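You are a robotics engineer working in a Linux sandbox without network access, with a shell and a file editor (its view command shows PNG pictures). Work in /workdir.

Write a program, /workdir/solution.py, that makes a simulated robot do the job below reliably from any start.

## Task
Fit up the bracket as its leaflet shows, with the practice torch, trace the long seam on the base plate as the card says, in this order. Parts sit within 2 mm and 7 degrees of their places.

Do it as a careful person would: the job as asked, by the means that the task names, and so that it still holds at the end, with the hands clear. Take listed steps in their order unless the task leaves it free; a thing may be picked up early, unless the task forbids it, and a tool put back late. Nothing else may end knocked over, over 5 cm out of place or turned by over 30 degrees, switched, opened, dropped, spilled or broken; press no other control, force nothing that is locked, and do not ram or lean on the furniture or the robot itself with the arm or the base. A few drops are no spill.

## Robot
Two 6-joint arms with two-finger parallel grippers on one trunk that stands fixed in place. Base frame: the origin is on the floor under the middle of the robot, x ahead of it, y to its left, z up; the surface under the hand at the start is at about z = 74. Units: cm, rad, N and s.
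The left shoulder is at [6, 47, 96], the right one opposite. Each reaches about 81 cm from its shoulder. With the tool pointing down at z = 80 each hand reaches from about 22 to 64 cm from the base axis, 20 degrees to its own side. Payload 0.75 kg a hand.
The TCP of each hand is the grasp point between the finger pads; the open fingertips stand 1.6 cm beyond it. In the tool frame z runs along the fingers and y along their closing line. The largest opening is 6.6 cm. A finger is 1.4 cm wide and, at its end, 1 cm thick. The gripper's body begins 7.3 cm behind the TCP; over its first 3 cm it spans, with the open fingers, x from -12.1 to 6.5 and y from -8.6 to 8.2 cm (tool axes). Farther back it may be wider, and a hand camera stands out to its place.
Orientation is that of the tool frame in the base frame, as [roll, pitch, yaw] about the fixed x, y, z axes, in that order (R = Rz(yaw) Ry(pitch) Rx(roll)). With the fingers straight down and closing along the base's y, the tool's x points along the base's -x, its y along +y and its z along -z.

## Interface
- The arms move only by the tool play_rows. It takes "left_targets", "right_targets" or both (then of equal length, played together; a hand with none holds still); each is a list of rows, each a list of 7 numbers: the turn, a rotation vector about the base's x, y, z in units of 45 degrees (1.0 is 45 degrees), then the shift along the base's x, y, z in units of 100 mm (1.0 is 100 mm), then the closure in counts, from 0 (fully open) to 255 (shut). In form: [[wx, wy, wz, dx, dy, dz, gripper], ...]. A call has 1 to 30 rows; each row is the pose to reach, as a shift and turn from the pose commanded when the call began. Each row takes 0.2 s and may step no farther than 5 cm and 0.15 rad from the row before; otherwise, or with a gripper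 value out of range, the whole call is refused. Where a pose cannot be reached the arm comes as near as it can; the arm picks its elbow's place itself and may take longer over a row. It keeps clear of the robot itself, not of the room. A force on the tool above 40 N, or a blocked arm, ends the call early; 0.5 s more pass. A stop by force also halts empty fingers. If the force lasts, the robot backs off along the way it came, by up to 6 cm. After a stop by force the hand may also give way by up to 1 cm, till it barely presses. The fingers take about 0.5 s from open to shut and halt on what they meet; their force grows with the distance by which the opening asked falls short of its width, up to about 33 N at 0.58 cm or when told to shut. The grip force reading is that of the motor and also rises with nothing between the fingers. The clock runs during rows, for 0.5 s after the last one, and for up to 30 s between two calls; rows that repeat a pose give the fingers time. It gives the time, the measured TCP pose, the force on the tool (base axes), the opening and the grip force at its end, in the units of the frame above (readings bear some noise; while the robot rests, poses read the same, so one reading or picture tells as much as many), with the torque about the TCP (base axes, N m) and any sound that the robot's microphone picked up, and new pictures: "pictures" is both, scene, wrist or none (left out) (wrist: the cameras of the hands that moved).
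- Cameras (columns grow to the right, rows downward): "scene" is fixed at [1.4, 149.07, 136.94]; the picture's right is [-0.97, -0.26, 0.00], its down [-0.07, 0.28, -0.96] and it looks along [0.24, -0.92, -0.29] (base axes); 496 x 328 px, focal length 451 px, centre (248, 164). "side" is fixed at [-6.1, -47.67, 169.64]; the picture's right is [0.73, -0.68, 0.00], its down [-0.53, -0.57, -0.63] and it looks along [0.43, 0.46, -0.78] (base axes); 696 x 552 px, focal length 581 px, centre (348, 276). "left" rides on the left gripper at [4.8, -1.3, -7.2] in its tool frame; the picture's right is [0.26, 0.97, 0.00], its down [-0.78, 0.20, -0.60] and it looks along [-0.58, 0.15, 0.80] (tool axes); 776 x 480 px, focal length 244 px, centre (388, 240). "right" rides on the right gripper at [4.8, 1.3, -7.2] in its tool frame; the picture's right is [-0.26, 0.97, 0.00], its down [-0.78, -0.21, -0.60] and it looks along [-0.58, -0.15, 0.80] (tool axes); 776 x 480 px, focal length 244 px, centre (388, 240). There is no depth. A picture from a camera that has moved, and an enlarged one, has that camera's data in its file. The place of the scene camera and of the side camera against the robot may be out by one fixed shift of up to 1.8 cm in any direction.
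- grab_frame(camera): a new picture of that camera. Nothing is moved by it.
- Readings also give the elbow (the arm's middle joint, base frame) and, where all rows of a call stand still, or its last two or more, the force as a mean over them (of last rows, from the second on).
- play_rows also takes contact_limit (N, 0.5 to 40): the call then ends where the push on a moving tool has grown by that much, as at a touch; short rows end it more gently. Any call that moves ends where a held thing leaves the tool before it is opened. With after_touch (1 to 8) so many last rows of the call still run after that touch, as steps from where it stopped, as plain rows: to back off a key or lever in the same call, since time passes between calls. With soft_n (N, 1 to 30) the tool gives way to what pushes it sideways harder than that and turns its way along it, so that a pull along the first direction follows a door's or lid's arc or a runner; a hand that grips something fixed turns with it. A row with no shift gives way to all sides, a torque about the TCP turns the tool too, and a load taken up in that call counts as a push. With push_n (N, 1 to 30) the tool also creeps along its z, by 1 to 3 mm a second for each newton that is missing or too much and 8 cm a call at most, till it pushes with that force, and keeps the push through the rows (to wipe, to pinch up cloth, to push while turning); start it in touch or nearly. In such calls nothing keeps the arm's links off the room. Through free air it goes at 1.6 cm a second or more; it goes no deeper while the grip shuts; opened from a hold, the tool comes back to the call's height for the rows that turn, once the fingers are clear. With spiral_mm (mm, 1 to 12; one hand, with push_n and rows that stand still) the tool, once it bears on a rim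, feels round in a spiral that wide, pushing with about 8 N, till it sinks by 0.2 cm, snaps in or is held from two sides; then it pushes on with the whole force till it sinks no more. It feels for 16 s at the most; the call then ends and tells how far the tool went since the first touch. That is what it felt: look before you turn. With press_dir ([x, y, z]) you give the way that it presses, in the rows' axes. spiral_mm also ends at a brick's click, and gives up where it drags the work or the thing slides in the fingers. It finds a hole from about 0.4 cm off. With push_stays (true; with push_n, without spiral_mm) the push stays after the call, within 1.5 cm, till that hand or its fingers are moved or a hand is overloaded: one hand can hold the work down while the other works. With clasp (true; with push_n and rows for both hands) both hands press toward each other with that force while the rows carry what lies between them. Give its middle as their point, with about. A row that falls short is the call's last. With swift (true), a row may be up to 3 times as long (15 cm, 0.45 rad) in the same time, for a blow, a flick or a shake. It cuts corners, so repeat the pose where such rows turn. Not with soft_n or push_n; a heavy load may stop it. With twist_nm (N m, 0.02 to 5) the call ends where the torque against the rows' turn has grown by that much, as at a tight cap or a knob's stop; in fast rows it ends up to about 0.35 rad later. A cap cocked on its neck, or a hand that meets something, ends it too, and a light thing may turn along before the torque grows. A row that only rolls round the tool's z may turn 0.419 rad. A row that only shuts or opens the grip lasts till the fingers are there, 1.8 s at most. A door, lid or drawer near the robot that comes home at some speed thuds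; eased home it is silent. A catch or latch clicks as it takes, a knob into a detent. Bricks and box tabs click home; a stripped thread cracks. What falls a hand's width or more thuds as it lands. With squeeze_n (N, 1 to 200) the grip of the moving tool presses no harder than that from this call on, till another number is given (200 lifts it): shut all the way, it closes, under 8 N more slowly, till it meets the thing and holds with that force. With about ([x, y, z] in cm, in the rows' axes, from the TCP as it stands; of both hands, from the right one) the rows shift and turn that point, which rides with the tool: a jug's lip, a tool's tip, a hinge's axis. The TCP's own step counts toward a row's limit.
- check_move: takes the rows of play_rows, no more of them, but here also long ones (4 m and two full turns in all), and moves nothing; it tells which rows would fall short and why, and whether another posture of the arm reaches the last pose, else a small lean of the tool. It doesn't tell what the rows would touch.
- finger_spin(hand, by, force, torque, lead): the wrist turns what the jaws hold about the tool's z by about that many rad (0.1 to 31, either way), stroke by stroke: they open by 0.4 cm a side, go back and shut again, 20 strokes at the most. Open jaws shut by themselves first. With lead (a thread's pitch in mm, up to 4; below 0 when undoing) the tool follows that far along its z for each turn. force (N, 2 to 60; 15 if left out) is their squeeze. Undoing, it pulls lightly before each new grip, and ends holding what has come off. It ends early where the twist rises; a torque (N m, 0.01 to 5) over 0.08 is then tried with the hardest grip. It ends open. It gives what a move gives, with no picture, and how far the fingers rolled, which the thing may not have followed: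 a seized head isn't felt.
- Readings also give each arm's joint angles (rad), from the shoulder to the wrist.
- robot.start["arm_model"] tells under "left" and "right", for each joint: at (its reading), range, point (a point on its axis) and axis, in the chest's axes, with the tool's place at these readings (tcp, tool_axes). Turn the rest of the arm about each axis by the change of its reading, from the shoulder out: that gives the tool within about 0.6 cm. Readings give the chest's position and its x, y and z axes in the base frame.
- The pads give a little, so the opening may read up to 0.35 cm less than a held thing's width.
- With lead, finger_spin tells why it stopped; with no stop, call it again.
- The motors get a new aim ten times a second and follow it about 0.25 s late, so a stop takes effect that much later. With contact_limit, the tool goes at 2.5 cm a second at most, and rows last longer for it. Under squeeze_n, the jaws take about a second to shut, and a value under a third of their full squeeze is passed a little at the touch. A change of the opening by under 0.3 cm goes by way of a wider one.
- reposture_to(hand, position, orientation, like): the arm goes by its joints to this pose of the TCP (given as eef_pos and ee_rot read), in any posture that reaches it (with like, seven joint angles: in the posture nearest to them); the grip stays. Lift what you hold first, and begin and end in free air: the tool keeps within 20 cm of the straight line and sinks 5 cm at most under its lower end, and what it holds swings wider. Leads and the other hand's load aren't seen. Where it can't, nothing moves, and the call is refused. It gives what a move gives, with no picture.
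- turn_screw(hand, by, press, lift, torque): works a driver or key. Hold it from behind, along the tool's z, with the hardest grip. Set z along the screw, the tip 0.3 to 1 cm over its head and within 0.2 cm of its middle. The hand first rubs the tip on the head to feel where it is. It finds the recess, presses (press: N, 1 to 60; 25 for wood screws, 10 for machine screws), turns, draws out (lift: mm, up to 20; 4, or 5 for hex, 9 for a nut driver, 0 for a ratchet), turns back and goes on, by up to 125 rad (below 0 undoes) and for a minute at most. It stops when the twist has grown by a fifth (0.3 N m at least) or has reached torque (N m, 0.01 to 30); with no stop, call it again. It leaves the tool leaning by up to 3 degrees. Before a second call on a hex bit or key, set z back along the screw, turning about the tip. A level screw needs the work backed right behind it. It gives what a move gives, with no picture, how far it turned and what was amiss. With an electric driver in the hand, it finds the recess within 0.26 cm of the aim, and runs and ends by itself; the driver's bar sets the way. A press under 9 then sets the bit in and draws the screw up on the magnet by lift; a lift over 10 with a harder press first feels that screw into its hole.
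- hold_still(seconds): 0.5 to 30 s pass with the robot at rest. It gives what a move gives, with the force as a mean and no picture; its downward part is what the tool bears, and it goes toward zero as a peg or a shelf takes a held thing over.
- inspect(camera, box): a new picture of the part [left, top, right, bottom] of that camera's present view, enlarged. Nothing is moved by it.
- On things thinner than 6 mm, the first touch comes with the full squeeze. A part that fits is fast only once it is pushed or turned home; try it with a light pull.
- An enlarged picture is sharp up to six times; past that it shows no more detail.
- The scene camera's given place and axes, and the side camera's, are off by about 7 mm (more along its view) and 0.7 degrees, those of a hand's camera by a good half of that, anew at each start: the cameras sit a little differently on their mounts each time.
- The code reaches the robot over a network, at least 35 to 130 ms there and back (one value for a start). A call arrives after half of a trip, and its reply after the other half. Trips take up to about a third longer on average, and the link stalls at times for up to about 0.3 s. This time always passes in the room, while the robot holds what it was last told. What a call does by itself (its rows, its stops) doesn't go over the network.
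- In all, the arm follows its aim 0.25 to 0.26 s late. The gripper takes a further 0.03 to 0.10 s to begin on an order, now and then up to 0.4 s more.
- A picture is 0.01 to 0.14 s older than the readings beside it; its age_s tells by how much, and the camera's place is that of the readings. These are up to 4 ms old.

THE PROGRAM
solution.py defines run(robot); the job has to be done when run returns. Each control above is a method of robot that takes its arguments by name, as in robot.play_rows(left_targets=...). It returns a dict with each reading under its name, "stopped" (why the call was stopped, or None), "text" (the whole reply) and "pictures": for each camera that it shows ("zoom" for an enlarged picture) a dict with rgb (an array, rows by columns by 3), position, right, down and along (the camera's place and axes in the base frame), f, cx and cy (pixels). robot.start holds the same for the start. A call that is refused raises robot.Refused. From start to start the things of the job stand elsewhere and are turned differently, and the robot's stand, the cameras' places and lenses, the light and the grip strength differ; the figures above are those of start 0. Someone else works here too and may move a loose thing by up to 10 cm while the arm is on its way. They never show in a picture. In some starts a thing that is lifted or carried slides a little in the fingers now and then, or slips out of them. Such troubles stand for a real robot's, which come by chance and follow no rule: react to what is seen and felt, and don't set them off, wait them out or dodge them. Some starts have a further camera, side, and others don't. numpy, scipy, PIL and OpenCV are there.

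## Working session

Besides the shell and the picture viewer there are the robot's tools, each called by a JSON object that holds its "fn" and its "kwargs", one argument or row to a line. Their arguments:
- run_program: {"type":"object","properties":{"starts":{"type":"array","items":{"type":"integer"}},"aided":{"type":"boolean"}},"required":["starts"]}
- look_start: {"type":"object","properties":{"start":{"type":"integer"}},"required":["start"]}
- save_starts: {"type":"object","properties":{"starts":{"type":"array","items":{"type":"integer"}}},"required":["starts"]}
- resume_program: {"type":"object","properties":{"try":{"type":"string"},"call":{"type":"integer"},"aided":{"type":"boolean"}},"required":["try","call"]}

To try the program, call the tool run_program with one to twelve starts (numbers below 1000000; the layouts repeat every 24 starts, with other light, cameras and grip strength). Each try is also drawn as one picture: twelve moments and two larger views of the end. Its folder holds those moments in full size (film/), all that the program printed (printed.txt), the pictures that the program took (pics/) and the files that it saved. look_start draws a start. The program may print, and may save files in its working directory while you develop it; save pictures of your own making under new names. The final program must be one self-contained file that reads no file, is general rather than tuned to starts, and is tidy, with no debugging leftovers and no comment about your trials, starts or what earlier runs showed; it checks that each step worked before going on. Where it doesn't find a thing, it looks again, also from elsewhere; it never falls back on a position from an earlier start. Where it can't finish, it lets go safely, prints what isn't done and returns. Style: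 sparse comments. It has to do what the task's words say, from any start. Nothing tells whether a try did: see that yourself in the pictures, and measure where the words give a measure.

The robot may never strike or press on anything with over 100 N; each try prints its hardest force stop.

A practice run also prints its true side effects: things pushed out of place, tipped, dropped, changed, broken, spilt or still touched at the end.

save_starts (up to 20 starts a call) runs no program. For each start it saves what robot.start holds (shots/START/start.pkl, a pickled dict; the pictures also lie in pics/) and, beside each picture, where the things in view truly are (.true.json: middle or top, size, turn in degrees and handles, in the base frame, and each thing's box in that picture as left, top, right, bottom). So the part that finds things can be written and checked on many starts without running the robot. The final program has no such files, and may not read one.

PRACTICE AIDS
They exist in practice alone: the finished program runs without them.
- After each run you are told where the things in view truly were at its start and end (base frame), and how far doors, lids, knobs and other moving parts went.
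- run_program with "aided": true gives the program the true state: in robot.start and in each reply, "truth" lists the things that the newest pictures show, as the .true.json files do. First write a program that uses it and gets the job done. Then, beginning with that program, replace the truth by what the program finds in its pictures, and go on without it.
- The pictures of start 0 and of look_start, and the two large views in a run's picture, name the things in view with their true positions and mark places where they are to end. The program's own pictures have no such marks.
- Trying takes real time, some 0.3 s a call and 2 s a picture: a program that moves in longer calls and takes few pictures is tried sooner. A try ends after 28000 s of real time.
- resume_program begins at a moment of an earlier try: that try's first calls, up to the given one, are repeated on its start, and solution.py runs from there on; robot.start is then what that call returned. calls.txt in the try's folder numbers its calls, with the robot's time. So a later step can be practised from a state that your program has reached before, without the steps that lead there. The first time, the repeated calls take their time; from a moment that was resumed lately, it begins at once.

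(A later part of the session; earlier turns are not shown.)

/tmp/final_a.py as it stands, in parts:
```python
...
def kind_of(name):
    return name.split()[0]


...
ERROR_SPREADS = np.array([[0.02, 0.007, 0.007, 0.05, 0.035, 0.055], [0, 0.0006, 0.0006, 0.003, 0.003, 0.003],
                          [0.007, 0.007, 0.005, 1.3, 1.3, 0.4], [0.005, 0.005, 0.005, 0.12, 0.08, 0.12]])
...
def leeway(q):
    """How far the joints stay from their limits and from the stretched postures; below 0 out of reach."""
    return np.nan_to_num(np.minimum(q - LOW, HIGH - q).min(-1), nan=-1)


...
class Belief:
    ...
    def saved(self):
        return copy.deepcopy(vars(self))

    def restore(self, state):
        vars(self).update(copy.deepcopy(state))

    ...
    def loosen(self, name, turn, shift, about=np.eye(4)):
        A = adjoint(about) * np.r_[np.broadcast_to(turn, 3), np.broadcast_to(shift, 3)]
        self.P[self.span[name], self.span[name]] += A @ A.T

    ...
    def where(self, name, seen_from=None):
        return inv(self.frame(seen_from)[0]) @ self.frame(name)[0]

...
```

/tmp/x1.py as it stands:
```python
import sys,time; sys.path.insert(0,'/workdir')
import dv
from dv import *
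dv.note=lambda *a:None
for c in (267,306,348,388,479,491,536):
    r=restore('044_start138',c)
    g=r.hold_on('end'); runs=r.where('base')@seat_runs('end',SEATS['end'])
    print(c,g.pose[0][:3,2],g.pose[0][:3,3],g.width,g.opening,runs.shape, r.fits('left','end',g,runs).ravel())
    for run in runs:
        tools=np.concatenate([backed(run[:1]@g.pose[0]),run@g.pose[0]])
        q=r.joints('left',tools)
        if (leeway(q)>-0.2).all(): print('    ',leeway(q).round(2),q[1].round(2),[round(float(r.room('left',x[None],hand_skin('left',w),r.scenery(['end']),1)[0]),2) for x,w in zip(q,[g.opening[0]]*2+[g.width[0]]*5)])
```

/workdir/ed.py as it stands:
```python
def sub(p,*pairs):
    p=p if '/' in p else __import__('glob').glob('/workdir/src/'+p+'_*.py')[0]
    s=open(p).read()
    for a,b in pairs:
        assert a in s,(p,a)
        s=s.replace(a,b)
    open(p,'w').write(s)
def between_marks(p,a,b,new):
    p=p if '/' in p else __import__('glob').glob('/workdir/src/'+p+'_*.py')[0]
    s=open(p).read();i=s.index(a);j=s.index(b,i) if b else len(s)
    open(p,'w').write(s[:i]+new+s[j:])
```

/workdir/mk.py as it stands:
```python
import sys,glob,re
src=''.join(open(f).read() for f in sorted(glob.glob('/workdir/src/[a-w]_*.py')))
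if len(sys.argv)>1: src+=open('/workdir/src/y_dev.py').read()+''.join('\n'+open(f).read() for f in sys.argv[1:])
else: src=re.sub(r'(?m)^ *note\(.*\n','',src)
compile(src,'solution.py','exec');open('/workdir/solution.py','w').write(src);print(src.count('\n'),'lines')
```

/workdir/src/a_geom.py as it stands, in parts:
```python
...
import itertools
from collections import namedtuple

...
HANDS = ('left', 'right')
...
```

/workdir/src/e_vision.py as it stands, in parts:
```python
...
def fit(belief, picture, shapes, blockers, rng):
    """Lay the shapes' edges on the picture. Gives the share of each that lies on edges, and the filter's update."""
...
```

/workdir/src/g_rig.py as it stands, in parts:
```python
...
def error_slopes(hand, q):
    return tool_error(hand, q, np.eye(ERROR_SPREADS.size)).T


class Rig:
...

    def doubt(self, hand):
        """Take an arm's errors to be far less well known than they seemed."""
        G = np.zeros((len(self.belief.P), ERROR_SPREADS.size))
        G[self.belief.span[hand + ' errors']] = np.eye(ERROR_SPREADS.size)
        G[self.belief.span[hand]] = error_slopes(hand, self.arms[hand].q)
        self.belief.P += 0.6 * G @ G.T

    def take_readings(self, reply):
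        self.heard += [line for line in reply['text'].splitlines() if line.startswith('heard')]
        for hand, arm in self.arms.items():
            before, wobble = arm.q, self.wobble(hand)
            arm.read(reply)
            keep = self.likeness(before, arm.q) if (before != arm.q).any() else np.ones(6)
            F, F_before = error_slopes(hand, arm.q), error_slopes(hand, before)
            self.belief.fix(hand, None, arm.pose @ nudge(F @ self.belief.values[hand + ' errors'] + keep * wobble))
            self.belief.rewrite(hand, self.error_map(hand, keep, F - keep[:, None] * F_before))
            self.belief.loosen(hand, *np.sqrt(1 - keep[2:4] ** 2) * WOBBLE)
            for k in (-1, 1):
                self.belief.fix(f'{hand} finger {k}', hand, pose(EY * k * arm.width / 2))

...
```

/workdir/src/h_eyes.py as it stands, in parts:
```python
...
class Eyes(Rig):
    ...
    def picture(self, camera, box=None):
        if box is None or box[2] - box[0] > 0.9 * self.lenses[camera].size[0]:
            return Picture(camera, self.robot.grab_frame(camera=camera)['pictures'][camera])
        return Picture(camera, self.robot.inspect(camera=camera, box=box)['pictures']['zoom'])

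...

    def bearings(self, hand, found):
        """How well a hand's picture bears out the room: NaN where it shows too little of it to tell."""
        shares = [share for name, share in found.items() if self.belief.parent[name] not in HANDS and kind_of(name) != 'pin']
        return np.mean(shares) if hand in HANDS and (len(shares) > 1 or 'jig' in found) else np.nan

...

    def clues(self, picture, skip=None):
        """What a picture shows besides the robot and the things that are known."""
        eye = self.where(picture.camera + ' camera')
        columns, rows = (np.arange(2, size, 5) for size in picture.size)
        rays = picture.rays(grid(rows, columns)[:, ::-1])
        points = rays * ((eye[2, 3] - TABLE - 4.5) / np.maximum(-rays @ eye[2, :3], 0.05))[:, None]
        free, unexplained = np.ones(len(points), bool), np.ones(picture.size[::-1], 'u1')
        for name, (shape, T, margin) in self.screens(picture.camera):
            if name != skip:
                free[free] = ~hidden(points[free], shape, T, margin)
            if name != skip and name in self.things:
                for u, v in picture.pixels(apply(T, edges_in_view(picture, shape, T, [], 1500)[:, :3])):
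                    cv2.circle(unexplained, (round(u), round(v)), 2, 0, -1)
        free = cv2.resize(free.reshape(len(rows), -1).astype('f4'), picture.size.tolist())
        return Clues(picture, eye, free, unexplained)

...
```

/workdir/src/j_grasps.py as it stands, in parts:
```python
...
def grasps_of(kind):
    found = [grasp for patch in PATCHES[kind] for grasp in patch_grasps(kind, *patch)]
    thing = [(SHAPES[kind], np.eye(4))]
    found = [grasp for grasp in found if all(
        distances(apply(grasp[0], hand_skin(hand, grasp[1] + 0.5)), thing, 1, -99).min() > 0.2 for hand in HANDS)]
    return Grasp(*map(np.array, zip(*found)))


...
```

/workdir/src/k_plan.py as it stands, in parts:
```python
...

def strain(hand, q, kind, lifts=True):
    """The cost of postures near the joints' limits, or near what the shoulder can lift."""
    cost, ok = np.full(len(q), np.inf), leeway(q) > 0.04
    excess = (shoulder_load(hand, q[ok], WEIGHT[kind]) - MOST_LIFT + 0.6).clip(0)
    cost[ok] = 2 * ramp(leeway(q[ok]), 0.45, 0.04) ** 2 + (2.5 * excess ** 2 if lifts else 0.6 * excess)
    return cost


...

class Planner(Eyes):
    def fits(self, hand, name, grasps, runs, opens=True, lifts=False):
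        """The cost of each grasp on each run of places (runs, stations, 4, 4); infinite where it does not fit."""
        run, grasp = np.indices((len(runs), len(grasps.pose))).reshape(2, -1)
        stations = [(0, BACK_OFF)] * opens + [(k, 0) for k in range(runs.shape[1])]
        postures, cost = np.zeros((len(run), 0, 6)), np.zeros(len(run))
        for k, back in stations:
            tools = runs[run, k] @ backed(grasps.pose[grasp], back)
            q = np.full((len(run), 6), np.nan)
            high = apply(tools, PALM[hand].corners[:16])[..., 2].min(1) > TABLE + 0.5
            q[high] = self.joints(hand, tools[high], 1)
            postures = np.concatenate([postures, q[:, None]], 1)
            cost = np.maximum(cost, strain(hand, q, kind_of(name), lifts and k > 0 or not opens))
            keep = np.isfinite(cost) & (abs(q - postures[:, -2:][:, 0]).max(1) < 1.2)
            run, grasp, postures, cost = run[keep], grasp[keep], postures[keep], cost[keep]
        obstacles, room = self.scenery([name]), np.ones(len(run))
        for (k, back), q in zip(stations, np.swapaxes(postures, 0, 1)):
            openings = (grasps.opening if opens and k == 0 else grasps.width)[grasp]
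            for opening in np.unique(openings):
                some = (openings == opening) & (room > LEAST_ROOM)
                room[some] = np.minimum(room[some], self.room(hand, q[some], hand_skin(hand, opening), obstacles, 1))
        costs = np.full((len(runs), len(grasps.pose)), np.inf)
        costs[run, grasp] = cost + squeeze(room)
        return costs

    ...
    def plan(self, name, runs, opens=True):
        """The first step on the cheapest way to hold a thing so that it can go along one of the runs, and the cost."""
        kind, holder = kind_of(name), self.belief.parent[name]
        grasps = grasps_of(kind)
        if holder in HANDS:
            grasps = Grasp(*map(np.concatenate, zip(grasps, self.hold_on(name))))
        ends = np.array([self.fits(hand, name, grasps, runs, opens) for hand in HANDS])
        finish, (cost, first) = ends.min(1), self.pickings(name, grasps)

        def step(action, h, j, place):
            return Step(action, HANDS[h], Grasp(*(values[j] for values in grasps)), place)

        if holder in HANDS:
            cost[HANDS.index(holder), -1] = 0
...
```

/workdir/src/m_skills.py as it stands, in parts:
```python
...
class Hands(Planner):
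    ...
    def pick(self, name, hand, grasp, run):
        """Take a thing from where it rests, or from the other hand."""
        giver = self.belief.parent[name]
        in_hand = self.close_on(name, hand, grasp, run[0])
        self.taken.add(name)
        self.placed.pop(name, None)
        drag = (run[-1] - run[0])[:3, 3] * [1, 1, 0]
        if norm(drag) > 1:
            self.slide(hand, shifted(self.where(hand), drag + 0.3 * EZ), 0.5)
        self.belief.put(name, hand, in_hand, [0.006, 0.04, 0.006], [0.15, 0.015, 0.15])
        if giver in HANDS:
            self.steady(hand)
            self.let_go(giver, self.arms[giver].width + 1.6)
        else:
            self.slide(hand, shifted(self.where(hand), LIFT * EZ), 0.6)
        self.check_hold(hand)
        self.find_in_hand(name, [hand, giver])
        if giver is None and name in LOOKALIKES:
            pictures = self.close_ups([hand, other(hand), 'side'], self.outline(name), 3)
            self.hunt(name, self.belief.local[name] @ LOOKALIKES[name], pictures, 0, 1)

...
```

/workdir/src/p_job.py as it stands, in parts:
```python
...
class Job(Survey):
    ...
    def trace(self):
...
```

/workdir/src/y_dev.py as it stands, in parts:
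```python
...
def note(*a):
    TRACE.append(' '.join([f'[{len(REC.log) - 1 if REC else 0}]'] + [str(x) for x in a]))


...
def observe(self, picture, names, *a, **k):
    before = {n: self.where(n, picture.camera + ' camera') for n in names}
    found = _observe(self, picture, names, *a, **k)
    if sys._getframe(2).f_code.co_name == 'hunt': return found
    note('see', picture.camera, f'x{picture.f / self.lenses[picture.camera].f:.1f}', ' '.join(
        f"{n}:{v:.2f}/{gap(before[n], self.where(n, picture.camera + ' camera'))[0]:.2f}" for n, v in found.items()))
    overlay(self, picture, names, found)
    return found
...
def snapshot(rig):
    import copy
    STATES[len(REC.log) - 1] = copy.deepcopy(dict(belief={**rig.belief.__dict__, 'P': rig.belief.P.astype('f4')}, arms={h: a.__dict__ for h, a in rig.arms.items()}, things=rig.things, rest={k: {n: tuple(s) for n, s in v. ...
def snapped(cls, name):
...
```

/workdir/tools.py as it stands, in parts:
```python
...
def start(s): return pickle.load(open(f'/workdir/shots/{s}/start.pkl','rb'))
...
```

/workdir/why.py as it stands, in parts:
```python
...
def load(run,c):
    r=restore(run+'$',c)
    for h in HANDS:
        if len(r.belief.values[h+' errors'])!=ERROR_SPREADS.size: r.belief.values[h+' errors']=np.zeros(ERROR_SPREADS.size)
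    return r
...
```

```bash
cd /workdir; python3 - <<'P'
import pickle
s=pickle.load(open('shots/0/start.pkl','rb'))
for h in ('left','right'):
    m=s['arm_model'][h]
    print(h,m['range'])
P
grep -n "leeway" src/g_rig.py src/p_job.py; sed -n 135,300p src/g_rig.py
```

```text
left [[-3.05433, 3.05433], [-1.81514, 1.22173], [0.0, 0.0], [0.03491, 3.10669], [-3.05433, 3.05433], [-1.8326, 2.19911], [-3.05433, 3.05433]]
right [[-3.05433, 3.05433], [-1.81514, 1.22173], [0.0, 0.0], [0.03491, 3.10669], [-3.05433, 3.05433], [-1.8326, 2.19911], [-3.05433, 3.05433]]
src/g_rig.py:105:            ok = leeway(q) > -0.3
src/g_rig.py:208:        if leeway(path).min() < -0.1:
src/g_rig.py:266:        nodes = nodes[leeway(nodes) > 0]
        """How far points (..., N, 3) stay inside the free part of the bench, which lies round the jig."""
        places = points[..., :2] - self.where('jig')[:2, 3]
        return np.minimum(places - BENCH[0], BENCH[1] - places).min((-1, -2))

    def scenery(self, skip=()):
        return [(STAND, np.eye(4))] + [(shape_of(name), self.where(name)) for name in self.things
                                      if name not in skip and self.belief.parent[name] not in HANDS]

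    def arm_bulk(self, hand, skip=(), q=None):
        arm, load = self.arms[hand], self.held(hand)
        T, q = (self.where(hand), arm.q) if q is None else (self.true_pose(hand, q), q)
        bulk = hand_bulk(hand, T, arm.width) + [(LIMB, part) for part in limbs(hand, q)]
        return bulk + ([(shape_of(load), T @ self.where(load, hand))] if load and load not in skip else [])

    def obstacles(self, hand, skip=()):
        return self.scenery(skip) + self.arm_bulk(other(hand), skip)

    def skin(self, hand):
        load, skin = self.held(hand), hand_skin(hand, self.arms[hand].width)
        return np.vstack([skin, apply(self.where(load, hand), SKINS[kind_of(load)])]) if load else skin

    def room(self, hand, q, skin, obstacles, most=2.5, floor=TABLE):
        """The least clearance of hand and forearm in each of the postures (N, 6)."""
        if len(q) > 400:
            return np.concatenate([self.room(hand, part, skin, obstacles, most, floor) for part in np.array_split(q, 2)])
        T, forearm = self.true_pose(hand, q), limbs(hand, q)[1]
        points = np.concatenate([apply(T, skin), apply(forearm, FOREARM_SKIN)], 1)
        own = apply(inv(forearm) @ T, skin[norm(skin[:, :2], axis=1) > 6])
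        own = norm(own - np.clip(own[..., 2:], 0, 26) * EZ, axis=-1) - 3
        doubt = np.r_[ramp(-skin[:, 2], 2, 8) * 0.4, np.zeros(len(FOREARM_SKIN))]
        return np.minimum((distances(points, obstacles, most + 0.4, floor) - doubt).min(1), own.min(1, initial=most) * 3)

    def play(self, hand, path, rest=True, push=0, learn=False, **options):
        """Follow joint readings, one a row, bearing down with the push (N). Gives the last reply."""
        arm = self.arms[hand]
        if not arm.sure:
            self.restate(hand)
        aims = arm.aims_for(path, rest, self.weight(hand) - push)
        for part in np.array_split(aims, len(aims) // 25 + 1):
            start, poses = tool_at(hand, arm.aim), tool_at(hand, part)
            rows = np.c_[rotvec(poses[:, :3, :3] @ start[:3, :3].T) / (np.pi / 4), (poses[:, :3, 3] - start[:3, 3]) / 10,
                         np.full(len(poses), arm.closure)]
            reply = self.robot.play_rows(**{hand + '_targets': rows.tolist()}, **options)
            self.take_readings(reply)
            if reply['stopped']:
                arm.stopped_on(part, reply['stopped'])
                self.check_hold(hand, reply['stopped'])
                return reply
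            arm.aim = part[-1]
        if rest or learn:
            arm.bias = np.clip(arm.bias + 0.4 * (path[-1] - arm.q), -0.012, 0.012)
        return reply

    def restate(self, hand):
        """Rows count from the commanded pose, which no reading gives: command it outright, where the robot lets it."""
        arm = self.arms[hand]
        aim = arm.q + joint_lag(hand, arm.q, 0, self.weight(hand))
        T = tool_at(hand, aim)
        try:
            self.take_readings(self.robot.reposture_to(
                hand=hand, position=T[:3, 3].tolist(), like=list(arm.angles),
                orientation=Rotation.from_matrix(T[:3, :3]).as_euler('xyz').tolist()))
        except self.robot.Refused:
            return
        arm.aim, arm.bias, arm.sure = aim, np.zeros(6), True

    def line(self, hand, start, goal, step=1.0):
        shift, turn = gap(start, goal)
        return self.joints(hand, between(start, goal, int(max(shift, turn * 25) / step) + 1))

    def slide(self, hand, goal, step=1.0, point=FINGERTIPS, **options):
        """Move the tool in a straight line."""
        path = self.line(hand, self.where(hand), goal, step)
        if leeway(path).min() < -0.1:
            raise Trouble(f'the {hand} hand cannot reach there')
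        return self.play(hand, sparing(hand, self.arms[hand].q, path, self.weight(hand), point), **options)

    def settle(self, hand, goal, point=FINGERTIPS, tolerance=0.05, upright=0.4, turn=None, tries=6):
        """Creep till that point of the tool is where the goal puts it, its height counting by `upright`."""
        arm, weights, turn = self.arms[hand], np.array([2, 2, 2, 1, 1, upright]), turn or 0.015 + tolerance / 20
        for attempt in range(tries + 1):
            T = self.where(hand)
            miss = np.r_[rotvec(goal[:3, :3] @ T[:3, :3].T), apply(goal, point) - apply(T, point)]
            if attempt == tries or (norm((miss * weights)[3:]) < tolerance and norm(miss[:3]) < turn):
                return norm((miss * weights)[3:])
            J = jacobian(hand, arm.q, point)
            for used in ([3, 4, 5], [0, 3, 4, 5], [0, 2, 3, 4, 5], range(6)):
                step = np.zeros(6)
                step[used] = np.linalg.lstsq(J[:, used] * weights[:, None], miss * weights, rcond=1e-3)[0]
                left = (miss - J @ step) * weights
                if norm(left[3:]) < 0.6 * tolerance and norm(left[:3]) < min(0.02, 1.4 * turn):
                    break
            path = np.linspace(arm.q, arm.q + step, int(norm(miss[3:]) / 0.6 + norm(miss[:3]) / 0.04) + 2)[1:]
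            self.play(hand, sparing(hand, arm.q, path, self.weight(hand), point))

    def grip(self, hand, opening, **options):
        """Open or shut the fingers, a little at a time."""
        arm = self.arms[hand]
        start = min(arm.width + 0.4 * (opening > arm.width), MOST_OPEN)
        widths = np.linspace(start, min(opening, MOST_OPEN), int(abs(opening - start) / 0.8) + 3)[1:]
        rows = [[0, 0, 0, 0, 0, 0, round(255 * (1 - width / MOST_OPEN))] for width in np.r_[widths, widths[-1]]]
        arm.closure = rows[-1][-1]
        reply = self.robot.play_rows(**{hand + '_targets': rows}, **options)
        self.take_readings(reply)
        return self.arms[hand].width

    def steps(self, hand, a, b):
        shift, turn = gap(*tool_at(hand, [a, b]))
        return np.linspace(a, b, int(max(shift / 2.2, turn / 0.085, abs(a - b).max() / 0.085)) + 2)[1:]

    def route(self, hand, goal, berth=3.0):
        """A path of joint readings that keeps clear of everything, slows near things and keeps a load over the bench, or None."""
        start, skin, obstacles = self.arms[hand].q, self.skin(hand), self.obstacles(hand)
        ends = self.true_pose(hand, np.array([start, goal]))
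        end_room = self.room(hand, np.array([start, goal]), skin, obstacles, berth)

        def clear(path):
            tools = self.true_pose(hand, path)[:, None, :3, 3]
            need = np.minimum(berth, (end_room - 0.25 + 0.08 * berth * norm(tools - ends[:, :3, 3], axis=-1)).min(1))
            over_bench = not self.held(hand) or self.inland(tools) > min(self.inland(ends[:, :3, 3]) - 1.5, 10) - 5 * (3 - berth)
            return (self.room(hand, path, skin, obstacles, berth) >= need - 1e-3) & over_bench

        ups = [shifted(T, way * d) for T in ends for way in (EZ, -T[:3, 2], unit(SHOULDER[hand] + 25 * EZ - T[:3, 3]))
               for d in (4, 9, 16)]
        blends = start + (goal - start) * self.rng.uniform(0, 1, (90, 6))
        blends += self.rng.normal(size=blends.shape) * [0.3, 0.3, 0.3, 0.3, 0.3, 0.3] - [0, 0.2, 0, 0, 0, 0]
        if shoulder_load(hand, start, self.weight(hand)) > MOST_LIFT:
            folds = self.rng.uniform([-0.1, 0, -0.8, -0.8, -0.4, -0.3], [0.1, 0, 0.1, 0.8, 1.8, 0.3], (150, 6))
            folds = start + folds * self.rng.uniform(0.1, 1, (150, 1)) ** 0.5
            blends = np.vstack([blends, folds, folds[:40] - [0, 0.3, -0.2, 0, 0, 0]])
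        nodes = np.vstack([self.joints(hand, np.array(ups)), blends])
        nodes = nodes[leeway(nodes) > 0]
        nodes = np.vstack([start, goal, nodes[clear(nodes)]])
        lengths = norm((nodes[:, None] - nodes) * [2.5, 2.5, 2, 1, 1, 0.5], axis=-1) + 0.15
        loads = [shoulder_load(hand, nodes[:, None] * (1 - s) + nodes * s, self.weight(hand)) for s in (0, 0.5, 1)]
        lengths += 12 * (np.max(loads, 0) - MOST_LIFT).clip(0) * ramp(nodes[:, None, 1] - nodes[:, 1], 0, 0.03)
        checked = set()
        for _ in range(400):
            before = dijkstra(lengths.T, indices=1, return_predecessors=True)[1]
            if before[0] < 0:
                break
            order = [0]
            while order[-1] != 1:
                order.append(before[order[-1]])
            for a, b in zip(order, order[1:]):
                if (a, b) not in checked and not clear(self.steps(hand, nodes[a], nodes[b])).all():
                    lengths[a, b] = lengths[b, a] = 0
                    break
                checked.add((a, b))
            else:
                path = np.vstack([start] + [self.steps(hand, nodes[a], nodes[b]) for a, b in zip(order, order[1:])])
                room = self.room(hand, path, skin, obstacles, 5)
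                rows = np.r_[0, np.cumsum(5 / np.minimum(room[1:], room[:-1]).clip(1.5, 5))]
                at = np.linspace(0, rows[-1], int(rows[-1]) + 2)[1:]
                return np.stack([np.interp(at, rows, angles) for angles in path.T], 1)
        return self.route(hand, goal, 1.4) if berth > 1.4 else None

    def travel(self, hand, goal):
        path = self.route(hand, goal)
        if path is None:
            raise Trouble(f'no free way for the {hand} arm')
        stopped = self.play(hand, path)['stopped']
        if stopped:
            raise Trouble(f'the {hand} arm was stopped: {stopped}')
```

```bash
cd /workdir; head -20 src/a_geom.py; cat > /tmp/e1.py <<'P'
import sys; sys.path.insert(0,'/workdir')
from ed import *
sub('k',('def strain(hand, q, kind, lifts=True):','def strain(hand, q, kind, lifts=True, margin=0.04):'),
 ('leeway(q) > 0.04','leeway(q) > margin'),
 ('''class Planner(Eyes):
''','''def alike(poses, T):
    return np.isclose(poses, T).all((-1, -2))


class Planner(Eyes):
    def __init__(self, robot):
        super().__init__(robot)
        self.tried = defaultdict(int)

'''),
 ('''infinite where it does not fit."""
''','''infinite where it does not fit.
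        The hold that the hand has now may go nearer to the joints' limits than a planned one."""
        margins = np.where(alike(grasps.pose, self.where(hand, name)), 0, 0.04)
'''),
 ('lifts and k > 0 or not opens))','lifts and k > 0 or not opens, margins[grasp]))'),
 ('''        grasps = grasps_of(kind)
        if holder in HANDS:''','''        grasps = grasps_of(kind)
        grasps = grasps._replace(cost=grasps.cost + 0.4 * self.tried[name])
        if holder in HANDS:'''))
sub('m',('''        giver = self.belief.parent[name]
        in_hand''','''        giver = self.belief.parent[name]
        self.tried[name] += alike(grasps_of(kind_of(name)).pose, grasp.pose)
        in_hand'''))
sub('a',('from collections import namedtuple','from collections import defaultdict, namedtuple'))
P
python3 /tmp/e1.py; python3 /tmp/x1.py | grep -v "^  "; sed -n 1,120p src/p_job.py
```

```text
"""Fits up the bracket in its jig, then traces the long seam with the practice torch."""
import contextlib
import copy
import functools
import itertools
from collections import namedtuple

import cv2
import numpy as np
from scipy.linalg import block_diag
from scipy.sparse.csgraph import dijkstra
from scipy.spatial import ConvexHull, KDTree
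from scipy.spatial.transform import Rotation

HANDS = ('left', 'right')
TABLE = 74.0
BENCH = np.array([[-27, -44], [16, 45]])
EX, EY, EZ = np.eye(3)
norm = np.linalg.norm
rad = np.radians
267 [ 0.87  0.   -0.49] [-0.67 -0.03  5.42] [0.42] [2.02] (1, 2, 4, 4) [3.08]
306 [ 0.88  0.   -0.48] [-0.99 -0.02  4.54] [0.38] [1.98] (1, 2, 4, 4) [2.3]
348 [ 0.86  0.   -0.5 ] [-1.   -0.04  4.56] [0.44] [2.04] (1, 2, 4, 4) [2.33]
388 [ 0.86  0.01 -0.52] [-0.94 -0.07  4.61] [0.42] [2.02] (1, 2, 4, 4) [2.29]
479 [ 0.86  0.   -0.51] [-0.99 -0.06  4.8 ] [0.43] [2.03] (1, 2, 4, 4) [2.16]
491 [ 0.93 -0.01 -0.37] [-1.01 -0.01  4.18] [0.43] [2.03] (1, 2, 4, 4) [2.66]
536 [ 0.87  0.   -0.48] [-1.23 -0.    4.67] [0.43] [2.03] (1, 2, 4, 4) [2.07]


# ---------------------------------------------------------------- the job

SEAM = np.array([[-5.55, 1.35, 0.3], [6.89, 1.35, 0.3]])
BEAD = grid(np.arange(-4, 5.4, 0.15), [1.2], [0.45])
ORDER = ('base', 'pin 0', 'pin 1', 'web', 'gusset', 'end')
OVER_JIG = Shape().solid(grid((-13, 13), (-5.2, 5.2), (1.2, 12)), None)


def seat_runs(name, seat):
    seated = seat.pose @ like_poses(kind_of(name))
    return np.stack([seated, shifted(seated, seat.away + EZ * (seat.depth + 1.5))], 1)


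def seam_runs():
    """Poses of the torch on the base plate from the gusset to the end plate, for each slope and each roll about the nozzle."""
    tips = np.linspace(*SEAM + [[0.65, -0.21, 0.14], [-0.65, -0.21, 0.14]], 3)
    runs = []
    for slope, roll in itertools.product(rad([40, 45, 50]), rad(np.arange(0, 360, 15))):
        middle = rot(-EX * (slope - np.pi / 4)) @ rot(NOZZLE * roll)
        side = np.cross(middle @ NOZZLE, EX)
        runs.append([pose(tip, rot(side * lean) @ middle) @ pose(-TIP) for tip, lean in zip(tips, rad([-21, 0, 21]))])
    return np.array(runs)


class Job(Survey):
    def __init__(self, robot):
        super().__init__(robot)
        self.traced, self.mishaps = False, (Trouble, robot.Refused)

    def clear_seam_runs(self):
        runs = self.where('base') @ seam_runs()
        body = SKINS['torch'][norm(SKINS['torch'] - TIP, axis=1) > 7]
        return runs[distances(apply(runs, body), self.scenery(['torch']), 2).min((1, 2)) > 1.2]

    def bead(self, cameras):
        """Which points of the seam the cameras see, and which of them show the yellow bead."""
        seen, yellow = np.zeros((2, len(BEAD)), bool)
        lines = BEAD + np.array([0, -0.1, 0.1])[:, None, None] * (EY + EZ)
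        for picture in self.close_ups(cameras, apply(self.where('base'), BEAD), 3):
            if self.take_in(picture).get('base', 0) >= 0.6:
                points = apply(self.where('base', picture.camera + ' camera'), lines)
                clear = picture.shows(points[0]) & ~np.any([hidden(points[0], shape, T, margin + 0.1)
                                                            for _, (shape, T, margin) in self.screens(picture.camera)], 0)
                paint = tint_of(picture.blurred(1), YELLOW)
                paint = cv2.remap(paint, picture.pixels(points).astype('f4'), None, cv2.INTER_LINEAR)
                seen, yellow = seen | clear, yellow | clear & (paint.max(0) > 0.4)
        return seen, yellow

    def check_bead(self):
        """See that the bead is whole, from more places where some of it does not show."""
        seen, yellow = self.bead([*HANDS, 'side'])
        for hand in HANDS:
            if not yellow.all():
                self.watch(hand, apply(self.where('base'), BEAD[~yellow] + 0.14 * EY), stay=False)
                seen, yellow = np.array([seen, yellow]) | self.bead([hand])
        note('bead', seen.mean(), yellow.mean())
        self.traced = (yellow == seen).all()
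        if not self.traced:
            raise Trouble('the bead has gaps')

    def trace(self):
        hand, run = self.bring('torch', self.clear_seam_runs, False)
        first, last = (self.where(None, 'base') @ T @ pose(TIP) for T in run[::2])
        tips = np.concatenate([[first], between(first, last, 72)])
        cameras = [hand, other(hand), 'side']

        def tool(tip, standoff=0.0):
            return self.where('base') @ tip @ pose(-TIP - standoff * NOZZLE) @ self.where(hand, 'torch')

        def creep(goal, step):
            self.slide(hand, goal, step, apply(self.where('torch', hand), TIP))

        def look():
            self.find_in_hand('torch', cameras, apply(self.where('torch'), [TIP, TIP - 5 * NOZZLE]))
            note('tip', apply(self.where('torch', 'base'), TIP))
            return apply(self.where('torch', 'base'), TIP)

        self.reach(hand, tool(first, 5))
        self.watch(other(hand), apply(self.where('base'), tips[::8, :3, 3]), ['torch'], self.sweep(hand, tool(tips[::18])))
        self.look(hand)
        self.look(other(hand))
        for _ in range(3):
            for standoff in (2.0, 0.8):
                look()
                creep(tool(first, standoff), 0.25)
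            look()
            point = apply(self.where('torch', hand), TIP)
            self.settle(hand, tool(first, 0.4), point, 0.1, 1)
            creep(tool(first), 0.1)
            self.settle(hand, tool(first), point, 0.1, 1)
            misses = [look()[1:] - SEAM[0, 1:]]
            for part in np.split(tips[1:], [20, 42, 64]):
                for piece in np.array_split(part, len(part) // 8):
                    self.play(hand, self.joints(hand, tool(piece)), rest=len(part) < 10, learn=True)
                misses.append(look()[1:] - SEAM[0, 1:])
            creep(tool(last, 4), 0.2)
            note('misses', norm(misses, axis=1))
            if norm(misses, axis=1).max() < 0.47:
                break
            self.play(hand, self.joints(hand, tool(tips[::-3], 4)))
        self.check_plates(hand)

    def seated(self, name):
        if name in PLATES:
            return self.height_in(name, SEATS[name]) < 0.19 and self.where(name, 'base')[2, 2] > np.cos(0.06)
        return any(self.height_in(name, seat) < 0.25 for seat in seats_of(name))

    def make_way(self, name):
        """Take off the jig the loose things that are in a part's way."""
        space = [(OVER_JIG, self.where('jig'))]
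        for thing in PARTS:
            if thing != name and (thing == 'torch' or min(self.height_in(thing, seat) for seat in seats_of(thing)) > 2):
                if distances(apply(self.where(thing), SKINS[kind_of(thing)]), space, 1, 0).min() < 0:
                    self.put_down(thing)

    def fit_pin(self):
        """Press home a pin that stands in its hole, or else set the one that is easier to start with."""
        pins, holes = [name for name in PARTS if kind_of(name) == 'pin'], list(PIN_SEATS)
```

```bash
cd /workdir; grep -h "trial jig" runs/0[234]*/trace.txt | sed 's/.*\] \[\(.*\)\] .*/\1/' | sort -n | awk 'NR<=14 || NR%15==0' | tr '\n' '|'; echo; python3 - <<'P'
import glob,re,numpy as np
n=0
for d in sorted(glob.glob('/workdir/runs/04[014]_*')):
    for l in open(d+'/trace.txt'):
        m=re.match(r'\[(\d+)\] see (side) x([\d.]+) (.*)',l)
        if m:
            f={a:float(b) for a,b,c in re.findall(r'([a-z]+(?: \d)?):([\d.]+)/([\d.]+)',m[4]) if not a.startswith('pin')}
            if len(f)>=2 or 'jig' in f:
                n+=1
                if np.mean(list(f.values()))<0.6: print(d[-12:],m[1],f)
print(n)
P
```

```text
0.72 0.7  0.66|0.73 0.71 0.69|0.74 0.71 0.68|0.74 0.72 0.7 |0.74 0.74 0.72|0.76 0.75 0.72|0.77 0.64 0.59|0.77 0.65 0.59|0.77 0.75 0.69|0.77 0.76 0.72|0.77 0.76 0.73|0.77 0.77 0.72|0.77 0.77 0.72|0.78 0.76 0.72 0.59|0.78 0.76 0.73|0.81 0.78 0.63|0.84 0.81 0.8 |0.87 0.83 0.8 |0.89 0.86 0.85 0.79|0.91 0.84 0.74 0.41|
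041_start132 320 {'base': 0.43, 'web': 0.76}
041_start132 385 {'jig': 0.8, 'base': 0.25, 'web': 0.22, 'end': 0.51, 'torch': 0.72}
349
```

```bash
cd /workdir; cat > /tmp/e1.py <<'P'
import sys; sys.path.insert(0,'/workdir')
from ed import *
between_marks('g','    def doubt(self, hand):','    def take_readings','')
between_marks('h','    def bearings(self, hand, found):','    def clues(self','''    def bearings(self, found):
        """How well a picture bears out the room: NaN where it shows too little of it to tell."""
        shares = [share for name, share in found.items() if self.belief.parent[name] not in HANDS and kind_of(name) != 'pin']
        return np.mean(shares) if len(shares) > 1 or 'jig' in found else np.nan

    def doubt(self, camera):
        """Take a camera's place to be far less well known than it seemed."""
        if camera in HANDS:
            G = np.zeros((len(self.belief.P), ERROR_SPREADS.size))
            G[self.belief.span[camera + ' errors']] = np.eye(ERROR_SPREADS.size)
            G[self.belief.span[camera]] = error_slopes(camera, self.arms[camera].q)
            self.belief.P += 0.6 * G @ G.T
        else:
            self.belief.loosen(camera + ' camera', 0.007, 0.7)

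    def take_in(self, picture, names=None, least=0.5):
        """Fit what is known to a picture. Where the camera has lost its bearings, take them anew."""
        names, before = names or self.things, self.belief.saved()
        found = self.observe(picture, names, least)
        if self.bearings(found) < 0.58:
            after = self.belief.saved()
            self.belief.restore(before)
            self.doubt(picture.camera)
            again = self.observe(picture, names, least)
            note('bearings', picture.camera, self.bearings(found), self.bearings(again))
            if self.bearings(again) > 0.7:
                found = again
            else:
                self.belief.restore(after)
        if max(found.values(), default=0) > 0.7:
            self.shown.update(found)
        return found

''')
sub('/workdir/src/y_dev.py',("'rng', 'mishaps')","'rng', 'mishaps')"))
P
python3 /tmp/e1.py; python3 mk.py ex/e7.py; cp -r src /tmp/src_045
```

```text
2729 lines
```

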